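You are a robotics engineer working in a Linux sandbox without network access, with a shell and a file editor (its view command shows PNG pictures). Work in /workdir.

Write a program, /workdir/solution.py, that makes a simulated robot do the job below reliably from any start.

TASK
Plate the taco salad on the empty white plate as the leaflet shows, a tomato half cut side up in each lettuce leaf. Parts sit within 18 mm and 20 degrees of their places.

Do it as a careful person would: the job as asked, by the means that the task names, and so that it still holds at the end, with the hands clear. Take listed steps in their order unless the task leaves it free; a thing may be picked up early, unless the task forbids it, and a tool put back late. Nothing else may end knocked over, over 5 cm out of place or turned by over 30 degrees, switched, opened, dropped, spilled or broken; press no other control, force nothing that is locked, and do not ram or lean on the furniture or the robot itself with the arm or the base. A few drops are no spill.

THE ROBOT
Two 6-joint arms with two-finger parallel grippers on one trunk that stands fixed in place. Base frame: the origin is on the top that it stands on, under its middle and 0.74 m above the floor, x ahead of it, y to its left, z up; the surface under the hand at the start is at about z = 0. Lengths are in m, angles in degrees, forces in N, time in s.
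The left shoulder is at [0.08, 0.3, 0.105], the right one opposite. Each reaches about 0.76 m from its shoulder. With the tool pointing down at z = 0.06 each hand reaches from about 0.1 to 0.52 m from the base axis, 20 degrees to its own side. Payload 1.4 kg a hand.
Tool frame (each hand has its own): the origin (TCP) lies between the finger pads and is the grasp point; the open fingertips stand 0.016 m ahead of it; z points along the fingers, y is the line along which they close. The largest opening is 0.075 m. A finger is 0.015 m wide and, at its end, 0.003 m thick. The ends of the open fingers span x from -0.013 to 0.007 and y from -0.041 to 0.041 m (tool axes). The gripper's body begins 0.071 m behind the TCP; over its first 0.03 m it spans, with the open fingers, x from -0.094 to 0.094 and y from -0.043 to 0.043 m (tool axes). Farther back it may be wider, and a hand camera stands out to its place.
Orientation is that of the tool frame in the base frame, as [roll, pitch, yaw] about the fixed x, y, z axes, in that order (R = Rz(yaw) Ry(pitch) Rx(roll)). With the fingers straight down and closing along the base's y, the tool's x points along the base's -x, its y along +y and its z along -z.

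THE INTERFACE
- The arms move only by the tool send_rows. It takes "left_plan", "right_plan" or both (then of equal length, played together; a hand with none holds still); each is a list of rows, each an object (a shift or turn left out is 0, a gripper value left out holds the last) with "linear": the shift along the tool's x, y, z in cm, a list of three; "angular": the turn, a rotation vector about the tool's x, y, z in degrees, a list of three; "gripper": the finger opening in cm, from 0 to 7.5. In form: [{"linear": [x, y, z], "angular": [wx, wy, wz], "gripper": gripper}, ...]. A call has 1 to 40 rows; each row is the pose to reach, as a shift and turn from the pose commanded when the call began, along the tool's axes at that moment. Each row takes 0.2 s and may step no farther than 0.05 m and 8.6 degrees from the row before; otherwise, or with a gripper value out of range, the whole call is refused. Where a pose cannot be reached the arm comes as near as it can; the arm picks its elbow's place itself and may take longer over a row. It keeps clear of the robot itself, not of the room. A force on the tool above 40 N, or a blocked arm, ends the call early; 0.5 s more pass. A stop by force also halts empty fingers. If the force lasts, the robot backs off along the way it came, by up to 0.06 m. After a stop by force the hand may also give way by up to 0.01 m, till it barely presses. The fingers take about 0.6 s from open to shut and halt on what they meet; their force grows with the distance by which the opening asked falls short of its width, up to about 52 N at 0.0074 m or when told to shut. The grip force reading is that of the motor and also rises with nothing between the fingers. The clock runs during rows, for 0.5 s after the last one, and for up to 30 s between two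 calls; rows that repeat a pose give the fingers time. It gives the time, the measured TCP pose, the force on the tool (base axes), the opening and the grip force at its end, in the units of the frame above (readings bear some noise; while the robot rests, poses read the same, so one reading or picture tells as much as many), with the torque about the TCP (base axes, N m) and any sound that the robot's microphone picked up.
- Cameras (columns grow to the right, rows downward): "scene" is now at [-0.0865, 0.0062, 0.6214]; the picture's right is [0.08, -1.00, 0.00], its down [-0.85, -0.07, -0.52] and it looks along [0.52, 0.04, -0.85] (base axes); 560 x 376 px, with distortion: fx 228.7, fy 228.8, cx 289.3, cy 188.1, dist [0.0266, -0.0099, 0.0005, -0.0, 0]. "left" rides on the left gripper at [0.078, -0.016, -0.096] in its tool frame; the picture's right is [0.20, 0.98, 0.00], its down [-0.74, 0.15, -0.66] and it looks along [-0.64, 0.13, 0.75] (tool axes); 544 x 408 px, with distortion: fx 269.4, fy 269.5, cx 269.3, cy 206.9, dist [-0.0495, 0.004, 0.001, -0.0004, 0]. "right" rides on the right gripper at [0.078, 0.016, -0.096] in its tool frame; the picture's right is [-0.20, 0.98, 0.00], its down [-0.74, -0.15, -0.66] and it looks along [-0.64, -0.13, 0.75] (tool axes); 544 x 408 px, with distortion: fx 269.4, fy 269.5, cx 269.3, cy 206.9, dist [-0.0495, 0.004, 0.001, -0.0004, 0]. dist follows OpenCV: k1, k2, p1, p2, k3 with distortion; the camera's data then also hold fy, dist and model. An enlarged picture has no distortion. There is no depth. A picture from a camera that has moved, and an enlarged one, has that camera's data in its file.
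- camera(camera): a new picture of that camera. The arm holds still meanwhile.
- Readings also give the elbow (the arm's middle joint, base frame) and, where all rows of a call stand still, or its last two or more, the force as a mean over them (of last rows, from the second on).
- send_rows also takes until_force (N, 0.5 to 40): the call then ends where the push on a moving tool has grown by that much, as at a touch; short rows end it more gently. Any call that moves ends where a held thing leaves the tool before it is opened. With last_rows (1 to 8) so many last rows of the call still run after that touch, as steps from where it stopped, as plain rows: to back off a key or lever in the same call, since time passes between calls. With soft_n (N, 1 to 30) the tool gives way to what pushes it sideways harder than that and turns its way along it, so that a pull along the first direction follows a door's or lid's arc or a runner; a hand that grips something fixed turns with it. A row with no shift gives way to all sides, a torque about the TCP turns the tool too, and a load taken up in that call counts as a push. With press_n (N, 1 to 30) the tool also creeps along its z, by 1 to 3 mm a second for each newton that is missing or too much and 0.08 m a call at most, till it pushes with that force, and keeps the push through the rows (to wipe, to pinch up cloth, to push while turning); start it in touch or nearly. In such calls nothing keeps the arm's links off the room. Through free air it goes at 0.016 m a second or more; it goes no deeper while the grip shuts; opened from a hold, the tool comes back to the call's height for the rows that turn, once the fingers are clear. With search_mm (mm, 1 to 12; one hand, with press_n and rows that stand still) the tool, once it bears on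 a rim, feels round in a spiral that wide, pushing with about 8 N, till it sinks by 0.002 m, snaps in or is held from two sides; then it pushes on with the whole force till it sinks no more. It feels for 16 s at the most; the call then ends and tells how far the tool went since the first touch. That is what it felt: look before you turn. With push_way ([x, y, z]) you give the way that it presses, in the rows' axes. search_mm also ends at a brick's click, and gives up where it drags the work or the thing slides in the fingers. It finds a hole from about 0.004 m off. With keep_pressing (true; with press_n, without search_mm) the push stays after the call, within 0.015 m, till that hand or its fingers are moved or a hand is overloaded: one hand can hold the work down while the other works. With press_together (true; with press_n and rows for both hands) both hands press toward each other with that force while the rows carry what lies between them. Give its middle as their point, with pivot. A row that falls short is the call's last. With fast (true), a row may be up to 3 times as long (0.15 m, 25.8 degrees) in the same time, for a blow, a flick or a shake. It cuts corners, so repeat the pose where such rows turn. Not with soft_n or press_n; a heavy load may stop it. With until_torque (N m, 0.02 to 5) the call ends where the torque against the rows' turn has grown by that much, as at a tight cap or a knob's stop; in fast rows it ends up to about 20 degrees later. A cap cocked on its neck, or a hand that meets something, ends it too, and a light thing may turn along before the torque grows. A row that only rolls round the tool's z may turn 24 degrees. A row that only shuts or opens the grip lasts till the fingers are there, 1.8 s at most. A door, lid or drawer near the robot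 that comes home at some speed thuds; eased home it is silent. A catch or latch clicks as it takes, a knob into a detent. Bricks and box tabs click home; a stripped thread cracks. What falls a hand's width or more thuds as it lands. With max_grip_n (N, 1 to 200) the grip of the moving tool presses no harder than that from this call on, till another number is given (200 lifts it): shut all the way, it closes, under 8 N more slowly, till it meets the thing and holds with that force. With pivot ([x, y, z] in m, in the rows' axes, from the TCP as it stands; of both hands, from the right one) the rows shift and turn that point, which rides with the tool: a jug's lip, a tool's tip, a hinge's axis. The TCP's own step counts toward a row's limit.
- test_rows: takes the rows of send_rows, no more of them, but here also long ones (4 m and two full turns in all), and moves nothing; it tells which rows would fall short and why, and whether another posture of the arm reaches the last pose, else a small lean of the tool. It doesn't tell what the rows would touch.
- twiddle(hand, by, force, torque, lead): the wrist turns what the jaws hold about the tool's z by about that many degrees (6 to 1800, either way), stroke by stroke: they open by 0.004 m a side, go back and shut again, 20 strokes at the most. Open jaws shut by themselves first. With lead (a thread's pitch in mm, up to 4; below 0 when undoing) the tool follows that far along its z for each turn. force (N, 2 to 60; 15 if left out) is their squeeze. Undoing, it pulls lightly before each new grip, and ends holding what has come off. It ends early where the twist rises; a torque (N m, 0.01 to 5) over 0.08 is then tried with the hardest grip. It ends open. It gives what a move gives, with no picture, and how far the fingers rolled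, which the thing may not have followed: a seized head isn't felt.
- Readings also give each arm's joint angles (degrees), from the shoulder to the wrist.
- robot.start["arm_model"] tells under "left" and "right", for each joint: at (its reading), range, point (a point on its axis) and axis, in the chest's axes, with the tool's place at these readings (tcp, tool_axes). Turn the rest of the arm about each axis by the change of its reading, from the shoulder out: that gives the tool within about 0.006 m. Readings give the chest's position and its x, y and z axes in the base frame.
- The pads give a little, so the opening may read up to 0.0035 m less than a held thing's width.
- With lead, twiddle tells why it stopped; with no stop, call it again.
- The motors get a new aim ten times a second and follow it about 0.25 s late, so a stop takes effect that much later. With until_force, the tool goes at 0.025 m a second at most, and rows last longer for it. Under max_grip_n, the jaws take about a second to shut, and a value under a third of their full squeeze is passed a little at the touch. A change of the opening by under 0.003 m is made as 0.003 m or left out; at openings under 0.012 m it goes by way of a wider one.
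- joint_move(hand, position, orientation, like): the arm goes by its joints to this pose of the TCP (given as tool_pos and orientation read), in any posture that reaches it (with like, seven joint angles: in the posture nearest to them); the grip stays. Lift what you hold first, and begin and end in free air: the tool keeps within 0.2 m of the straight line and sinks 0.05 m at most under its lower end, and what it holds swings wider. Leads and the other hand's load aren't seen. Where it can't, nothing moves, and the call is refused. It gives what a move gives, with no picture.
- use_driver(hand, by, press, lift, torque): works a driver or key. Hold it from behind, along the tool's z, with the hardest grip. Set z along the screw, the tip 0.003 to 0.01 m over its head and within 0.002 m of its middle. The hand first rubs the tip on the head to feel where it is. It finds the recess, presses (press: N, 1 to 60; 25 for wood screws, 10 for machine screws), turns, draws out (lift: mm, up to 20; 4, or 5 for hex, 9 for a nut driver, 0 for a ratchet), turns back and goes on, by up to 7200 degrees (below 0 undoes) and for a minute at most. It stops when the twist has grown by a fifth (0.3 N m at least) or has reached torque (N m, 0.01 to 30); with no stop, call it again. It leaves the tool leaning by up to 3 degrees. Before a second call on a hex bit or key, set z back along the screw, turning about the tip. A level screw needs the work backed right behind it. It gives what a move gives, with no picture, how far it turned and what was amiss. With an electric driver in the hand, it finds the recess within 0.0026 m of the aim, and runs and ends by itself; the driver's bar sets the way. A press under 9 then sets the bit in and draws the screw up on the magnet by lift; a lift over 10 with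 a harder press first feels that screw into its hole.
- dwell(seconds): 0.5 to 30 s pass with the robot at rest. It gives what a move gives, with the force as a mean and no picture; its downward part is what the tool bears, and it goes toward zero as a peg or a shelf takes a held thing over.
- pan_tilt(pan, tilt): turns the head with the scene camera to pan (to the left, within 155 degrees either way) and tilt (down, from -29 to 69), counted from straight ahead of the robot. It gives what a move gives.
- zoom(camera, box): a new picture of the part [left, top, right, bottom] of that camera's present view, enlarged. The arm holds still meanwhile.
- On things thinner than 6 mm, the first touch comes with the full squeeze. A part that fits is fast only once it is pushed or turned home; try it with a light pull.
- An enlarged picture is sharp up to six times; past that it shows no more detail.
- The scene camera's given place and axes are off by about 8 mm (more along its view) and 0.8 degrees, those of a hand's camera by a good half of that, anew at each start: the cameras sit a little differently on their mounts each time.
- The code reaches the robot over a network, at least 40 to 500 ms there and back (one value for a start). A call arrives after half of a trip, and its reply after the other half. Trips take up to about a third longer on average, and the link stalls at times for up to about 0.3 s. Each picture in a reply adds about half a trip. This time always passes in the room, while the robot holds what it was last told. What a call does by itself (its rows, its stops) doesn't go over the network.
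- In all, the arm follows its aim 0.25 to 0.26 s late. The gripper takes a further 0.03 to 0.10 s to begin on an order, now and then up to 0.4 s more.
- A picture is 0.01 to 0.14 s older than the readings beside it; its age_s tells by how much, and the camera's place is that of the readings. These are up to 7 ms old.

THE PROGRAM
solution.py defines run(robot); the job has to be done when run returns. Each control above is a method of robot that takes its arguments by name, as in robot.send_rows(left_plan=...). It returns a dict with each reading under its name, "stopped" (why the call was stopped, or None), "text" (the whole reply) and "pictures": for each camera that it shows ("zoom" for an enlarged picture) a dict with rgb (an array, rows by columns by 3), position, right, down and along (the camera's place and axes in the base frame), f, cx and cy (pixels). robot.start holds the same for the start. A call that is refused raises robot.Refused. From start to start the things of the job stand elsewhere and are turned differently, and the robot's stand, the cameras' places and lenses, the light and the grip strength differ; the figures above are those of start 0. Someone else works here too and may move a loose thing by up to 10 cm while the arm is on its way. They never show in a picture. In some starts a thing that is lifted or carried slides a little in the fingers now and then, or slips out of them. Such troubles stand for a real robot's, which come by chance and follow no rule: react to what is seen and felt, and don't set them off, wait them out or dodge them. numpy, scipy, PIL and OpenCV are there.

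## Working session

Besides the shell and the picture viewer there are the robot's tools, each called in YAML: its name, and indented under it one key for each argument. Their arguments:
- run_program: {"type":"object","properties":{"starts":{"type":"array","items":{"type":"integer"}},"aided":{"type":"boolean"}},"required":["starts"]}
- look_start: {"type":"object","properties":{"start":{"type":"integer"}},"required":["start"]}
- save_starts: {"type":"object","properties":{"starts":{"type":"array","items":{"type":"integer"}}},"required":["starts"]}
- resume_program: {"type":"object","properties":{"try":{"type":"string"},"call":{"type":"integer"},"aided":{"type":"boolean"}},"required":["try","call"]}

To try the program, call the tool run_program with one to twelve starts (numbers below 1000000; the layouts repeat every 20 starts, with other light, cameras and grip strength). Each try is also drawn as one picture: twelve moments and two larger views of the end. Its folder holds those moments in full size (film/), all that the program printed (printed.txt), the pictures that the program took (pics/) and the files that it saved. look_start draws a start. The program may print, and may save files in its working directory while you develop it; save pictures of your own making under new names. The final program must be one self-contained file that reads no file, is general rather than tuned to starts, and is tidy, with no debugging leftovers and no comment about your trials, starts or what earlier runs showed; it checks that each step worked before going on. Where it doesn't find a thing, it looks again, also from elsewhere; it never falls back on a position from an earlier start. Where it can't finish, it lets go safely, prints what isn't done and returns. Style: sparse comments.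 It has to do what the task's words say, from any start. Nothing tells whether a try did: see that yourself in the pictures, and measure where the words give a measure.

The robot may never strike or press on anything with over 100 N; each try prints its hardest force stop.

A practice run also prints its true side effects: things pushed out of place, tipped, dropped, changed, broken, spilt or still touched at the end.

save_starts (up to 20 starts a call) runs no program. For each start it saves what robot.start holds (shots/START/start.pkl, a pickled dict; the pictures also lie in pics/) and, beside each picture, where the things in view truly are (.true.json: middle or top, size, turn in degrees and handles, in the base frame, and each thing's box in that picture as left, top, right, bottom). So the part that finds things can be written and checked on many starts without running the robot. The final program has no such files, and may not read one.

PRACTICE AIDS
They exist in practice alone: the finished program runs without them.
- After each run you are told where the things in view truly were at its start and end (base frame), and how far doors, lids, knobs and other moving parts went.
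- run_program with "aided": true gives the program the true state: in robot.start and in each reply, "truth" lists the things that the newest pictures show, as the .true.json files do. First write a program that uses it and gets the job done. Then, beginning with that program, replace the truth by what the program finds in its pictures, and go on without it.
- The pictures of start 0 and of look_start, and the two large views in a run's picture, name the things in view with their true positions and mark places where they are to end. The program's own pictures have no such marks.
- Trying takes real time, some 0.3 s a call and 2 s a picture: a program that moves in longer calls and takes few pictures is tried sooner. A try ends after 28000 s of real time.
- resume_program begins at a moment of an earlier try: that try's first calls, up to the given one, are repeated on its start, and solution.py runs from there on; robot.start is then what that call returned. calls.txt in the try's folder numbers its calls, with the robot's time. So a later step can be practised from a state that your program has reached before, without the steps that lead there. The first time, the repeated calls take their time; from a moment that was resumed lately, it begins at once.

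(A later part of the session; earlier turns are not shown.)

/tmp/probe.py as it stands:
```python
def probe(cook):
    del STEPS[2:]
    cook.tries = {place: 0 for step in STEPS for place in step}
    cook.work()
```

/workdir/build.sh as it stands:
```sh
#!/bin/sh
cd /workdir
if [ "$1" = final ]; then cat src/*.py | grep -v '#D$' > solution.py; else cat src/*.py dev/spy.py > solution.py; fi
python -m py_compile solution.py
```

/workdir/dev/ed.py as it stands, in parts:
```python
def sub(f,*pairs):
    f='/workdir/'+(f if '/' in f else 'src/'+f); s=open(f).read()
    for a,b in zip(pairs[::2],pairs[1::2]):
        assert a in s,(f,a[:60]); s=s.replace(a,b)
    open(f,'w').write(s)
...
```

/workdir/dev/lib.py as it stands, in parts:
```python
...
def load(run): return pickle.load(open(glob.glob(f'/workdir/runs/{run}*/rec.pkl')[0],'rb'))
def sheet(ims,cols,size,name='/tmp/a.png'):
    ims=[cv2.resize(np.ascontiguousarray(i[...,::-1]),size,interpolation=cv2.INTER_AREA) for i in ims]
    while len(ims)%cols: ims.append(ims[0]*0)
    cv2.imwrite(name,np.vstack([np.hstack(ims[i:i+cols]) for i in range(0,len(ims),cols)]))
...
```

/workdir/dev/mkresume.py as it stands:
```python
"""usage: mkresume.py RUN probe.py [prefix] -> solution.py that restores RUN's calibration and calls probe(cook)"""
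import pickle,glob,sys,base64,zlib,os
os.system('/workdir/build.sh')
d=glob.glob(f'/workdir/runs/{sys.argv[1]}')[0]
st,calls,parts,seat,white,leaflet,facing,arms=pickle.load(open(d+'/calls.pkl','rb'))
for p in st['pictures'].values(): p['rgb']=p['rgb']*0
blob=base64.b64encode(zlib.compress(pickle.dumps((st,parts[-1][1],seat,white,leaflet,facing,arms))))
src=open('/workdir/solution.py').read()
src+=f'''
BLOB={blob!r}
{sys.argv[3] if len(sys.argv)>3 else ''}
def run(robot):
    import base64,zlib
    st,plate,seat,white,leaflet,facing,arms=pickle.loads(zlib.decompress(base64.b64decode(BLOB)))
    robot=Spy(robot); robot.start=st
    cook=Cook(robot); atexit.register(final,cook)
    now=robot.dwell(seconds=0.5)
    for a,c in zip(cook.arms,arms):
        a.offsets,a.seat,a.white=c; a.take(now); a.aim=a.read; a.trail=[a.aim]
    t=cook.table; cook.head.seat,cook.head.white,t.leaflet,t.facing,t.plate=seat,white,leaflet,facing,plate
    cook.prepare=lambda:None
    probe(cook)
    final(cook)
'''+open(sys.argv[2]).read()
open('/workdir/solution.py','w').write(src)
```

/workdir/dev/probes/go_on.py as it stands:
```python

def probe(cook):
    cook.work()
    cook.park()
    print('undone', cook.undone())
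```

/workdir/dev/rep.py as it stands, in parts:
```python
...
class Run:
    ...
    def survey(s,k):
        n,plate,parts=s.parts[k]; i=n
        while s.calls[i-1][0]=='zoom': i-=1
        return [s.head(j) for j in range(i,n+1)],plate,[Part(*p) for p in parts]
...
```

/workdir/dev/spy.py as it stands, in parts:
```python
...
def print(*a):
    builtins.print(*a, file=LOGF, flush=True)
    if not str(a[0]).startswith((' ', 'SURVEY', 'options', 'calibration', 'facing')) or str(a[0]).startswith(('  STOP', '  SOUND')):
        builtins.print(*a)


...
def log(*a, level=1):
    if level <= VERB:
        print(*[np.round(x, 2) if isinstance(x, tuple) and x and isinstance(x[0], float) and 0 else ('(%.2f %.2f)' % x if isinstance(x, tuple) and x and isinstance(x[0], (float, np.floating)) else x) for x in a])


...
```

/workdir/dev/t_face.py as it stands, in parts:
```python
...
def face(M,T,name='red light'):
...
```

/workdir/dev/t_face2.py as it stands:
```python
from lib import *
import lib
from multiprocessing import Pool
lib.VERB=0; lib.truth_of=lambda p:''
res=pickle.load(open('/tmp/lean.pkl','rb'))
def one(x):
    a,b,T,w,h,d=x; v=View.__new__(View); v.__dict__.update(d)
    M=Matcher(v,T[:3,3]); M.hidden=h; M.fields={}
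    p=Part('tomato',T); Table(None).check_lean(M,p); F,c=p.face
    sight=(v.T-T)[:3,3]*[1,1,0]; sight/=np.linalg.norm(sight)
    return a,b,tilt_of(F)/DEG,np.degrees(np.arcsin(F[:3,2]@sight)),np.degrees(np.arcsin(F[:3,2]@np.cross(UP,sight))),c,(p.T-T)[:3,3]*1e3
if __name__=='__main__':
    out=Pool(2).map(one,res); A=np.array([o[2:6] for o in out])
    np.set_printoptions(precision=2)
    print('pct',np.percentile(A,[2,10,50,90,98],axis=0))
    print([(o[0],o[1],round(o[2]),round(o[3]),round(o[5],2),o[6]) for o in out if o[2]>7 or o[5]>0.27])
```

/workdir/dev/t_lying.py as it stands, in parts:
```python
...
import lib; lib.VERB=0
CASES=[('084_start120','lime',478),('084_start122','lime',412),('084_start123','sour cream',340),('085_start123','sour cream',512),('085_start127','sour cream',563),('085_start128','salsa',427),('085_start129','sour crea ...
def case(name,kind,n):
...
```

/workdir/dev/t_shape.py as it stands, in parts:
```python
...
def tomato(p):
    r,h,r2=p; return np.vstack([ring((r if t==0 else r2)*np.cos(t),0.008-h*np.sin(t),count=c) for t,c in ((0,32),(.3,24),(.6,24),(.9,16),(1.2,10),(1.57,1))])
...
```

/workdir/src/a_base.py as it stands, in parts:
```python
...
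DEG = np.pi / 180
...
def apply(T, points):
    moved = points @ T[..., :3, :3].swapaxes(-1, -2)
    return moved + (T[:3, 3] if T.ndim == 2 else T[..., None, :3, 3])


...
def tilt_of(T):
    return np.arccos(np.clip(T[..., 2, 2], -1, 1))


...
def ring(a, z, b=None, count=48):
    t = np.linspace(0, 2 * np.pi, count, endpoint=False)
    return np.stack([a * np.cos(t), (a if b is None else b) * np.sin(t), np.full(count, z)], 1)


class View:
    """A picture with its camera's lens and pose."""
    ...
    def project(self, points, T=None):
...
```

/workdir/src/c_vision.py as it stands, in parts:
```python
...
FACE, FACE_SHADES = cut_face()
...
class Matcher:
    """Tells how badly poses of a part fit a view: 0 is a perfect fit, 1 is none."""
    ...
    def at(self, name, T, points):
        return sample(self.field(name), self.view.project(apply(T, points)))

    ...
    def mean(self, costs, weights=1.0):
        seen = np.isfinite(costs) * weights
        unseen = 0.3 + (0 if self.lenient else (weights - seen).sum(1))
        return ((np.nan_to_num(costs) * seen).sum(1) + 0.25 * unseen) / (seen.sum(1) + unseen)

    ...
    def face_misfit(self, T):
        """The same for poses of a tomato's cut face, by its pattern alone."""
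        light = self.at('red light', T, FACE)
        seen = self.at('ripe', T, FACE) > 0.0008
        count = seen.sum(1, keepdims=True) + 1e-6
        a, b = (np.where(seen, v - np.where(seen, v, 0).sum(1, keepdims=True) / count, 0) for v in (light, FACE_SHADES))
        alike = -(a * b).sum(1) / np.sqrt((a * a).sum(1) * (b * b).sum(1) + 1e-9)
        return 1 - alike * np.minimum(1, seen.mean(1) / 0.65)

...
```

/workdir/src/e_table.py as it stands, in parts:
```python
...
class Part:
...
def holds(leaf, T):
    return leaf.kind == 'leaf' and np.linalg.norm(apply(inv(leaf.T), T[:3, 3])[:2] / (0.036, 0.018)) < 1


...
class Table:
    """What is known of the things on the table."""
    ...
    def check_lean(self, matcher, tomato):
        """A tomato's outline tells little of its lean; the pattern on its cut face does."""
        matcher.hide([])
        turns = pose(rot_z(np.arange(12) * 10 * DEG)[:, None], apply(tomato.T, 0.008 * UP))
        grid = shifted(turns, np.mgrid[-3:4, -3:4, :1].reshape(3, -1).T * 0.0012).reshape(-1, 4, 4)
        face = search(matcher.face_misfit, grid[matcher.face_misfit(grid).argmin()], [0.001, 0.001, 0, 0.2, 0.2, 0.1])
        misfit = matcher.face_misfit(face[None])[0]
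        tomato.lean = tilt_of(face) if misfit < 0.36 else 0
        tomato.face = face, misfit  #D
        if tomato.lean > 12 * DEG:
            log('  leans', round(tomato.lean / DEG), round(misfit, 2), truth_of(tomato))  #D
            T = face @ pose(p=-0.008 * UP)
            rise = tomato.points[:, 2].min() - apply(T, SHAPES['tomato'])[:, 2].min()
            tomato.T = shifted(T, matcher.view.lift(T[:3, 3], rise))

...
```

```bash
cd /workdir/dev; cat > t_face4.py <<'EOF'
from rep import *
import lib
lib.VERB=0; lib.truth_of=lambda p:''
ims=[]
def show(M,p,txt):
    v=M.view; F=p.face[0]
    c=v.project(F[None,:3,3])[0]; k=240/(0.045*M.scale); A=np.array([[k,0,120-c[0]*k],[0,k,120-c[1]*k]])
    im=cv2.warpAffine(np.ascontiguousarray(v.rgb),A,(240,240),flags=cv2.INTER_CUBIC); im=(255*(im/255)**.7).astype(np.uint8)
    m=cv2.warpAffine(M.masks['ripe'].astype(np.uint8)*255,A,(240,240))>127
    cv2.drawContours(im,cv2.findContours(m.astype(np.uint8),cv2.RETR_LIST,cv2.CHAIN_APPROX_NONE)[0],-1,(255,255,0),1)
    for pts in [ring(0.0153,0)]+[ring(0.0047,0)+q for q in ring(0.0075,0,count=3)]:
        cv2.polylines(im,[(v.project(apply(F,pts))@A[:,:2].T+A[:,2]).astype(np.int32)],True,(0,255,255),1)
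    cv2.putText(im,txt+' %d %.2f'%(tilt_of(F)/DEG,p.face[1]),(2,12),0,.45,(255,255,255),1); ims.append(im)
for name,n in [('084_start120',496),('085_start129',510),('092_start288',399),('086_start130',659),('110_start340',702)]:
    r=Run(name); k=[q[0] for q in r.parts].index(n); V,plate,parts=r.survey(k); M=Matcher(V[1],plate)
    for p in parts:
        if p.kind=='tomato' and any(holds(l,p.T) for l in parts):
            Table(None).check_lean(M,p)
            if tilt_of(p.face[0])>8*DEG or p.face[1]>0.3: show(M,p,name[:3]+name[9:])
for a,b,T,w,h,d in pickle.load(open('/tmp/lean.pkl','rb')):
    if (a[9:],b) in [('116',0),('116',68),('318',0),('338',68),('347',0),('427',0),('432',0),('359',68),('305',68)]:
        v=View.__new__(View); v.__dict__.update(d); M=Matcher(v,T[:3,3]); p=Part('tomato',T); Table(None).check_lean(M,p); show(M,p,a[9:])
sheet(ims,6,(240,240))
EOF
python t_face4.py
```

```text
(no output)
```

View /tmp/a.png

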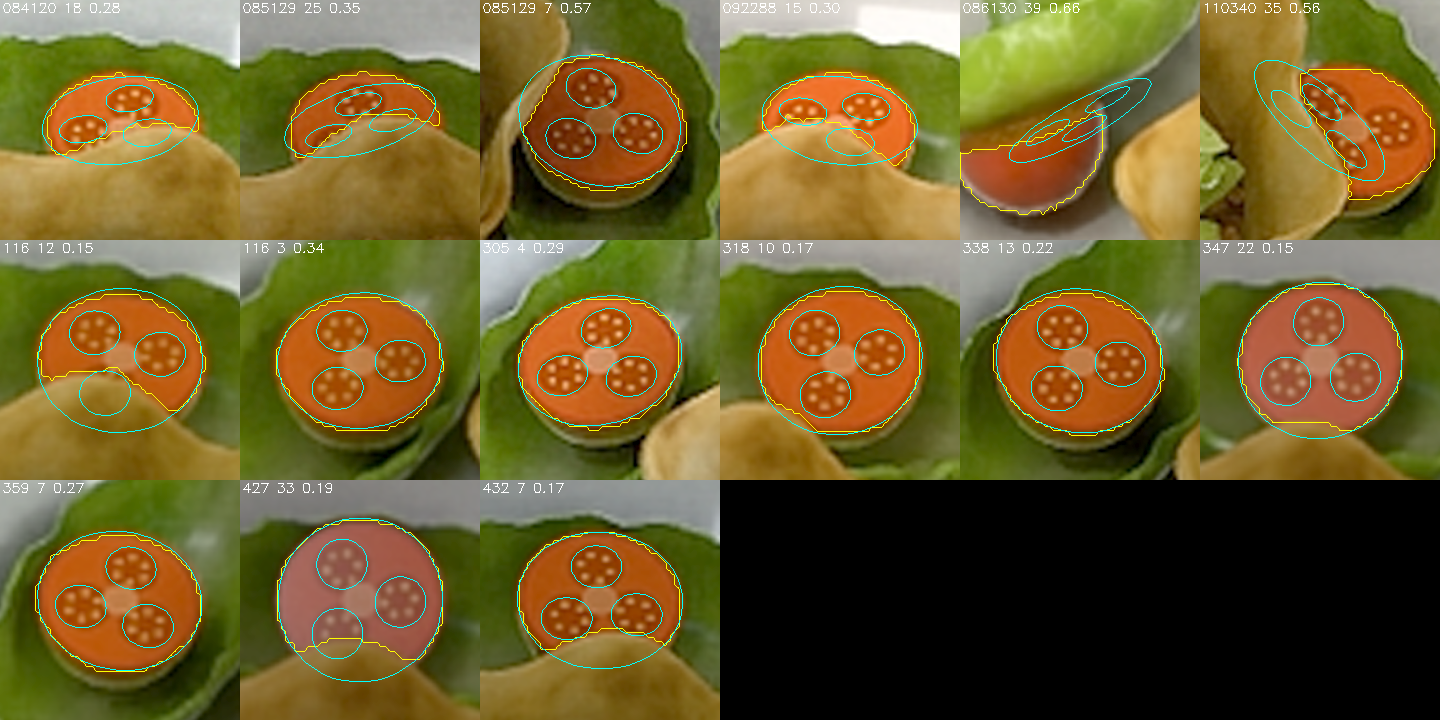

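```bash
cd /workdir/dev; cat > e.py <<'EOF'
from ed import *
sub('c_vision.py','seen.mean(1) / 0.65)','seen.mean(1) / 0.45)')
sub('e_table.py','''        misfit = matcher.face_misfit(face[None])[0]
        tomato.lean = tilt_of(face) if misfit < 0.36 else 0
''','''        misfit, share = matcher.face_misfit(face[None])[0], (matcher.at('ripe', face, FACE) > 0).mean()
        tomato.lean = tilt_of(face) if misfit < 0.36 and share > 0.72 else 0
''','tomato.face = face, misfit  #D','tomato.face = face, misfit, share  #D')
EOF
python e.py; sed -i 's/F,c=p.face/F,c,sh=p.face/; s/,c,(p.T-T)\[:3,3\]\*1e3/,c,round(sh,2)/' t_face2.py; python t_face2.py; python t_face3.py | sed "s/('085_start127[^)]*), //g"
```

```text
pct [[ 0.44 -1.71 -3.73  0.12]
 [ 0.77 -0.67 -2.    0.14]
 [ 2.08  1.5  -0.09  0.17]
 [ 5.01  4.2   1.88  0.22]
 [10.72  9.66  3.56  0.29]]
[('082_start116', 0, 12, 11, 0.15, 0.72), ('082_start116', 68, 3, 3, 0.34, 1.0), ('093_start305', 68, 4, -3, 0.29, 1.0), ('093_start318', 0, 11, 10, 0.17, 1.0), ('097_start321', 0, 7, 4, 0.12, 0.72), ('097_start328', 68, 4, -1, 0.3, 0.98), ('097_start334', 68, 4, 2, 1.0, 0.0), ('097_start335', 0, 7, 6, 0.18, 0.92), ('097_start336', 68, 1, 0, 0.29, 1.0), ('097_start338', 68, 14, 9, 0.23, 1.0), ('107_start347', 0, 23, 22, 0.15, 0.99), ('107_start359', 68, 7, 1, 0.27, 1.0), ('112_start389', 68, 8, -2, 1.0, 0.0), ('118_start427', 0, 34, 34, 0.19, 0.87), ('118_start432', 0, 11, 11, 0.17, 0.85)]
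583 [[  0.     2.     0.17  13.  ]
 [  0.     3.     0.24  17.  ]
 [128.36   4.     0.53  54.  ]
 [169.    10.     1.    58.  ]]
[('078_start54', 71, 0, 0, 1.0, 0), ('083_start101', 470, 0, 10, 0.13, 0), ('085_start129', 510, 0, 0, 0.57, 14), ('086_start130', 659, 36, 0, 0.36, 50), ('086_start130', 727, 10, 8, 0.13, 25), ('109_start359', 10, 7, 5, 0.26, 0)]
```

```bash
cd /workdir/dev; python mkresume.py 119_start427 probes/go_on.py; awk 'length>120 && !/#D$/' ../src/*.py
```

```text
(no output)
```

resume_program:
  try: "118_start427"
  call: 477
  aided: true

```text
start 427: the program ran to its end; ended at 807 s after 58 calls; force stops 0; side effects: none; picture: runs/120_start427/film.png
truly, at the start (base frame, m): serving plate middle [0.341, 0.055, 0.012], turned -85.0 degrees; filled tortilla bowl middle [0.444, 0.404, 0.034], turned 55.0 degrees; salsa pot middle [0.171, 0.352, 0.015], turned -179.0 degrees; sour cream pot middle [0.246, 0.298, 0.022], turned 31.0 degrees; lettuce leaf middle [0.201, -0.167, 0.014], turned 138.0 degrees; vine tomato half middle [0.488, -0.364, 0.008], turned 77.0 degrees; lettuce leaf middle [0.312, -0.183, 0.018], turned 140.0 degrees; vine tomato half middle [0.378, -0.326, 0.015], turned 93.0 degrees; lettuce leaf middle [0.474, -0.245, 0.018], turned -156.0 degrees; vine tomato half middle [0.367, -0.273, 0.015], turned -90.0 degrees; lime wedge middle [0.313, -0.303, 0.019], turned -90.0 degrees; lime wedge middle [0.258, -0.303, 0.019], turned -84.0 degrees; prep board middle [0.36, 0.329, 0.004], turned -91.0 degrees; prep board middle [0.351, -0.243, 0.004], turned -90.0 degrees; checked tea towel middle [0.367, 0.585, 0.024], its own corners [[0.404, 0.534, 0.001], [0.246, 0.602, 0.001], [0.293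, 0.518, 0.001], [0.553, 0.649, 0.001]], 17% lying open; plating leaflet middle [0.627, 0.04, 0.133], turned -93.0 degrees
truly, at the end (base frame, m): serving plate middle [0.341, 0.055, 0.012], turned -85.0 degrees; filled tortilla bowl middle [0.34, 0.058, 0.033], turned -89.0 degrees; salsa pot middle [0.257, 0.089, 0.021], turned 32.0 degrees; sour cream pot middle [0.258, 0.017, 0.021], turned -105.0 degrees; lettuce leaf middle [0.38, -0.031, 0.017], turned 23.0 degrees; vine tomato half middle [0.376, 0.148, 0.017], turned 78.0 degrees; lettuce leaf middle [0.374, 0.145, 0.017], turned -22.0 degrees; vine tomato half middle [0.43, 0.064, 0.018], turned 20.0 degrees; lettuce leaf middle [0.434, 0.063, 0.017], turned -89.0 degrees; vine tomato half middle [0.378, -0.031, 0.017], turned -84.0 degrees; lime wedge middle [0.301, 0.136, 0.018], turned 28.0 degrees; lime wedge middle [0.304, -0.028, 0.018], turned 156.0 degrees; checked tea towel middle [0.367, 0.585, 0.024], its own corners [[0.404, 0.534, 0.001], [0.246, 0.602, 0.001], [0.293, 0.518, 0.001], [0.553, 0.649, 0.001]], 17% lying open
undone []
FINAL tries {('tomato', 0): 2.5} cpu 27
SCORE bow3/1 lea8/1 lea6/0 lea5/1 tom9t11 tom9 tom3 sou1 sal3 lim2/3 lim2/1
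```

```bash
cd /workdir/dev; cut -c1-190 ../runs/120_start427/log.txt; python mkresume.py 119_start347 probes/go_on.py
```

```text
SURVEY 19 10 ['tomato'] worst tomato 0.42 bow2/4 lea2/4 lea3/3 lea3/3 tom5/3 tom2/4 sou1/1 sal2/4 lim2/4 lim2/3
options []
  leans 27 0.17 | err [ -0.5 -13.2  -1.6] yaw 82 ttilt 24 z 0.019
SURVEY 25 11  worst tomato 0.42 bow2/3 lea2/3 lea3/3 lea3/3 tom14/3 tom5/2 tom2/4 sou1/1 sal2/4 lim2/4 lim2/3
options [(9.1, 0, 'l', False), (10.2, 0, 'r', False)]
  hover tomato None (1.02 0.89) shift [0. 0. 0.] z 9.0 tilt 27 | err [  0.3 -14.1  -1.1] yaw 26 ttilt 24 z 0.019
  miss [0.6 0.5 3.5] [ 2.3 -2.4  4.5] then [ 3.  -2.7  3.5]
  relieved 3.5 [0.4 1.  6.3]
  touch 28.9 1.1
  shut True 0.0285 2.3 tilt 27 opening 41 elbow 85
  in hand 1.45 [7.6 3.6 5.4] [-0.   0.4  0. ] 0.0285 2.0 | err [ -0.3 -19.4   0.6] yaw 10 ttilt 19 z 0.045
  rim [41, 41] 41 [-3.7  4.3 -2. ]
  leaf 0.45 0.49 -1.7
  set down 1.3 tilt 8 lean 10 off [0.  0.  0.1] elbow 59
  rim [60, 60] 59 [-0.1  2.8 -0.1]
  put (0.11 0.88) [-3.2  6.1 -0.9] yaw 35 tilt 17 | err [ -0.7 -14.8  -1.5] yaw 14 ttilt 11 z 0.018
SURVEY 57 11  worst tomato 0.42 bow2/4 lea2/3 lea3/3 lea3/3 tom5/2 tom5/2 tom2/4 sou1/1 sal2/4 lim2/4 lim2/3
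undone []
FINAL tries {('tomato', 0): 2.5} cpu 27
SCORE bow3/1 lea8/1 lea6/0 lea5/1 tom9t11 tom9 tom3 sou1 sal3 lim2/3 lim2/1
```

resume_program:
  try: "107_start347"
  call: 478
  aided: true

```text
start 347: the program ran to its end; ended at 846 s after 42 calls; force stops 0; side effects: none; picture: runs/121_start347/film.png
truly, at the start (base frame, m): serving plate middle [0.341, 0.055, 0.012], turned -85.0 degrees; filled tortilla bowl middle [0.444, 0.404, 0.034], turned 55.0 degrees; salsa pot middle [0.171, 0.352, 0.015], turned -179.0 degrees; sour cream pot middle [0.246, 0.298, 0.022], turned 31.0 degrees; lettuce leaf middle [0.201, -0.167, 0.014], turned 138.0 degrees; vine tomato half middle [0.488, -0.364, 0.008], turned 77.0 degrees; lettuce leaf middle [0.312, -0.183, 0.018], turned 140.0 degrees; vine tomato half middle [0.378, -0.326, 0.015], turned 93.0 degrees; lettuce leaf middle [0.474, -0.245, 0.018], turned -156.0 degrees; vine tomato half middle [0.367, -0.273, 0.015], turned -90.0 degrees; lime wedge middle [0.313, -0.303, 0.019], turned -90.0 degrees; lime wedge middle [0.258, -0.303, 0.019], turned -84.0 degrees; prep board middle [0.36, 0.329, 0.004], turned -91.0 degrees; prep board middle [0.351, -0.243, 0.004], turned -90.0 degrees; checked tea towel middle [0.367, 0.585, 0.024], its own corners [[0.404, 0.534, 0.001], [0.246, 0.602, 0.001], [0.293, 0.518, 0.001], [0.553, 0.649, 0.001]], 17% lying open; plating leaflet middle [0.627, 0.04, 0.133], turned -93.0 degrees
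truly, at the end (base frame, m): serving plate middle [0.341, 0.055, 0.012], turned -85.0 degrees; filled tortilla bowl middle [0.34, 0.057, 0.033], turned -88.0 degrees; salsa pot middle [0.257, 0.088, 0.021], turned 23.0 degrees; sour cream pot middle [0.258, 0.014, 0.021], turned 172.0 degrees; lettuce leaf middle [0.443, 0.059, 0.017], turned 86.0 degrees; vine tomato half middle [0.376, 0.144, 0.017], turned 146.0 degrees; lettuce leaf middle [0.383, -0.032, 0.017], turned 23.0 degrees; vine tomato half middle [0.444, 0.056, 0.017], turned -145.0 degrees; lettuce leaf middle [0.374, 0.143, 0.017], turned -21.0 degrees; vine tomato half middle [0.381, -0.034, 0.017], turned -74.0 degrees; lime wedge middle [0.304, 0.138, 0.018], turned 29.0 degrees; lime wedge middle [0.305, -0.029, 0.018], turned 157.0 degrees; checked tea towel middle [0.367, 0.585, 0.024], its own corners [[0.404, 0.534, 0.001], [0.246, 0.602, 0.001], [0.293, 0.518, 0.001], [0.553, 0.649, 0.001]], 17% lying open
truly, parts that move: light switch rocker turns from -7 (shut) to 7 (open) degrees: 7 at the start, 7 to 7 on the way, 7 at the end
undone []
FINAL tries {} cpu 14
SCORE bow2/2 lea12/-4 lea4/1 lea8/1 tom12 tom5 tom8 sou4 sal4 lim2/4 lim3/2
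```

```bash
cd /workdir/dev; cut -c1-190 ../runs/121_start347/log.txt; grep -h "set down" ../runs/0[89]*_start*7/log.txt | head -0; python - <<'EOF'
import glob,re,collections
import numpy as np
rows=[]
for f in sorted(glob.glob('/workdir/runs/0[789]*/log.txt')+glob.glob('/workdir/runs/1*/log.txt')):
    kind=None; lean=None; opt=None
    for l in open(f):
        if l.startswith('options'): opt=l
        m=re.match(r'  hover (\w+)',l)
        if m: kind=m.group(1)
        m=re.match(r'  set down [\d.]+ tilt (\d+) lean (\d+)',l)
        if m: tl,lean=int(m.group(1)),int(m.group(2))
        m=re.match(r'  put .*ttilt (\d+)',l)
        if m and kind=='tomato' and lean is not None: rows.append((lean,int(m.group(1)),tl))
A=np.array(rows)
for L in np.unique(A[:,0]): 
    b=A[A[:,0]==L]; print(L,len(b),sorted(b[:,1])[-6:])
EOF
```

```text
  leans 26 0.15 | err [ -4.  -12.8  -1.6] yaw 26 ttilt 19 z 0.019
SURVEY 12 11  worst tomato 0.54 bow1/4 lea5/3 lea2/3 lea5/3 tom13/3 tom3/5 tom5/4 sou2/1 sal2/4 lim2/4 lim3/4
options [(7.4, 0, 'l', False), (9.4, 0, 'r', False)]
  hover tomato True (0.07 1.00) shift [ 3.1 -6.4 -1.7] z 7.4 tilt 26 | err [  0.6 -19.8  -2.8] yaw -15 ttilt 19 z 0.019
  miss [1.1 1.4 3.5] [ 1.3 -0.3  3. ] then [ 2.1 -0.5  1.6]
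  shut True 0.0294 2.1 tilt 16 opening 41 elbow 79
  in hand 1.27 [-3.3  0.7 -2.1] [0.  0.5 0. ] 0.0294 2.6 | err [ -4.7 -12.8   2.8] yaw -22 ttilt 2 z 0.052
  rim [44, 44] 44 [-1.2 -3.3 -2.2]
  leaf 0.52 0.75 8.1
  set down 2.3 tilt 8 lean 10 off [0.  0.  0.1] elbow 51
  miss [0.2 1.9 1. ] [2.1 0.1 3.5] then [-0.4  0.4 -3.4]
  rim [56, 55] 57 [ 1.7 -6.  -0.2]
  put (0.08 1.00) [ 4.6 -3.9 -1.4] yaw 19 tilt 0 | err [ -5.  -16.   -1.1] yaw -17 ttilt 0 z 0.017
SURVEY 41 11  worst leaf 0.43 bow1/4 lea7/4 lea2/3 lea5/3 tom6/4 tom5/2 tom5/2 sou2/1 sal2/3 lim1/4 lim3/4
undone []
FINAL tries {} cpu 14
SCORE bow2/2 lea12/-4 lea4/1 lea8/1 tom12 tom5 tom8 sou4 sal4 lim2/4 lim3/2
0 180 [np.int64(0), np.int64(0), np.int64(0), np.int64(0), np.int64(0), np.int64(169)]
10 87 [np.int64(11), np.int64(12), np.int64(38), np.int64(128), np.int64(167), np.int64(168)]
14 24 [np.int64(0), np.int64(0), np.int64(0), np.int64(0), np.int64(0), np.int64(0)]
20 8 [np.int64(0), np.int64(0), np.int64(0), np.int64(0), np.int64(0), np.int64(8)]
23 3 [np.int64(0), np.int64(0), np.int64(0)]
27 4 [np.int64(0), np.int64(0), np.int64(0), np.int64(0)]
28 4 [np.int64(0), np.int64(0), np.int64(0), np.int64(14)]
95 1 [np.int64(0)]
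```

```bash
cd /workdir; ./build.sh final; cp solution.py dev/final_122.py; mkdir -p dev/src_122; cp src/*.py dev/src_122/; awk 'length>120' solution.py; grep -n '#D\|[^.]log(\|Spy\|truth\|keep_view\|open(\|pickle\|atexit' solution.py; diff dev/final_118.py solution.py
```

```text
521a522,531
> def cut_face():
>     """Points on a tomato's cut face, about its middle, and how dark they are: three seed chambers round a pale core."""
>     points = np.mgrid[-13:14, -13:14, :1].reshape(3, -1).T * 0.001
>     points = points[np.linalg.norm(points, axis=1) < 0.0132]
>     chamber = np.tanh(5.9 - np.linalg.norm(points[:, None] - ring(0.0075, 0, count=3), axis=2).min(1) / 0.0008)
>     core = 0.5 + 0.5 * np.tanh(4 - np.linalg.norm(points, axis=1) / 0.0008)
>     return points, chamber * (1 - core) - core
> 
> 
> FACE, FACE_SHADES = cut_face()
697a708,716
>     def face_misfit(self, T):
>         """The same for poses of a tomato's cut face, by its pattern alone."""
>         light = self.at('red light', T, FACE)
>         seen = self.at('ripe', T, FACE) > 0.0008
>         count = seen.sum(1, keepdims=True) + 1e-6
>         a, b = (np.where(seen, v - np.where(seen, v, 0).sum(1, keepdims=True) / count, 0) for v in (light, FACE_SHADES))
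>         alike = -(a * b).sum(1) / np.sqrt((a * a).sum(1) * (b * b).sum(1) + 1e-9)
>         return 1 - alike * np.minimum(1, seen.mean(1) / 0.45)
> 
936c955
<         self.stops = self.snags = 0
---
>         self.stops = self.snags = self.lean = 0
1074a1094,1106
>     def check_lean(self, matcher, tomato):
>         """A tomato's outline tells little of its lean; the pattern on its cut face does."""
>         matcher.hide([])
>         turns = pose(rot_z(np.arange(12) * 10 * DEG)[:, None], apply(tomato.T, 0.008 * UP))
>         grid = shifted(turns, np.mgrid[-3:4, -3:4, :1].reshape(3, -1).T * 0.0012).reshape(-1, 4, 4)
>         face = search(matcher.face_misfit, grid[matcher.face_misfit(grid).argmin()], [0.001, 0.001, 0, 0.2, 0.2, 0.1])
>         misfit, share = matcher.face_misfit(face[None])[0], (matcher.at('ripe', face, FACE) > 0).mean()
>         tomato.lean = tilt_of(face) if misfit < 0.36 and share > 0.72 else 0
>         if tomato.lean > 12 * DEG:
>             T = face @ pose(p=-0.008 * UP)
>             rise = tomato.points[:, 2].min() - apply(T, SHAPES['tomato'])[:, 2].min()
>             tomato.T = shifted(T, matcher.view.lift(T[:3, 3], rise))
> 
1187a1220,1222
>         for part in self.parts:
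>             if part.kind == 'tomato' and any(holds(leaf, part.T) for leaf in self.parts):
>                 self.check_lean(matchers[0], part)
1563c1598
<         return max(away / 0.018, abs(turn) / (20 * DEG), tilt_of(part.T) / (32 * DEG))
---
>         return max(away / 0.018, max(abs(turn), part.lean) / (20 * DEG), tilt_of(part.T) / (32 * DEG))
1803c1838
<             start, part.perch, part.snags, part.fell = tool, 0.0, 0, False
---
>             start, part.perch, part.snags, part.lean, part.fell = tool, 0.0, 0, 0, False
```

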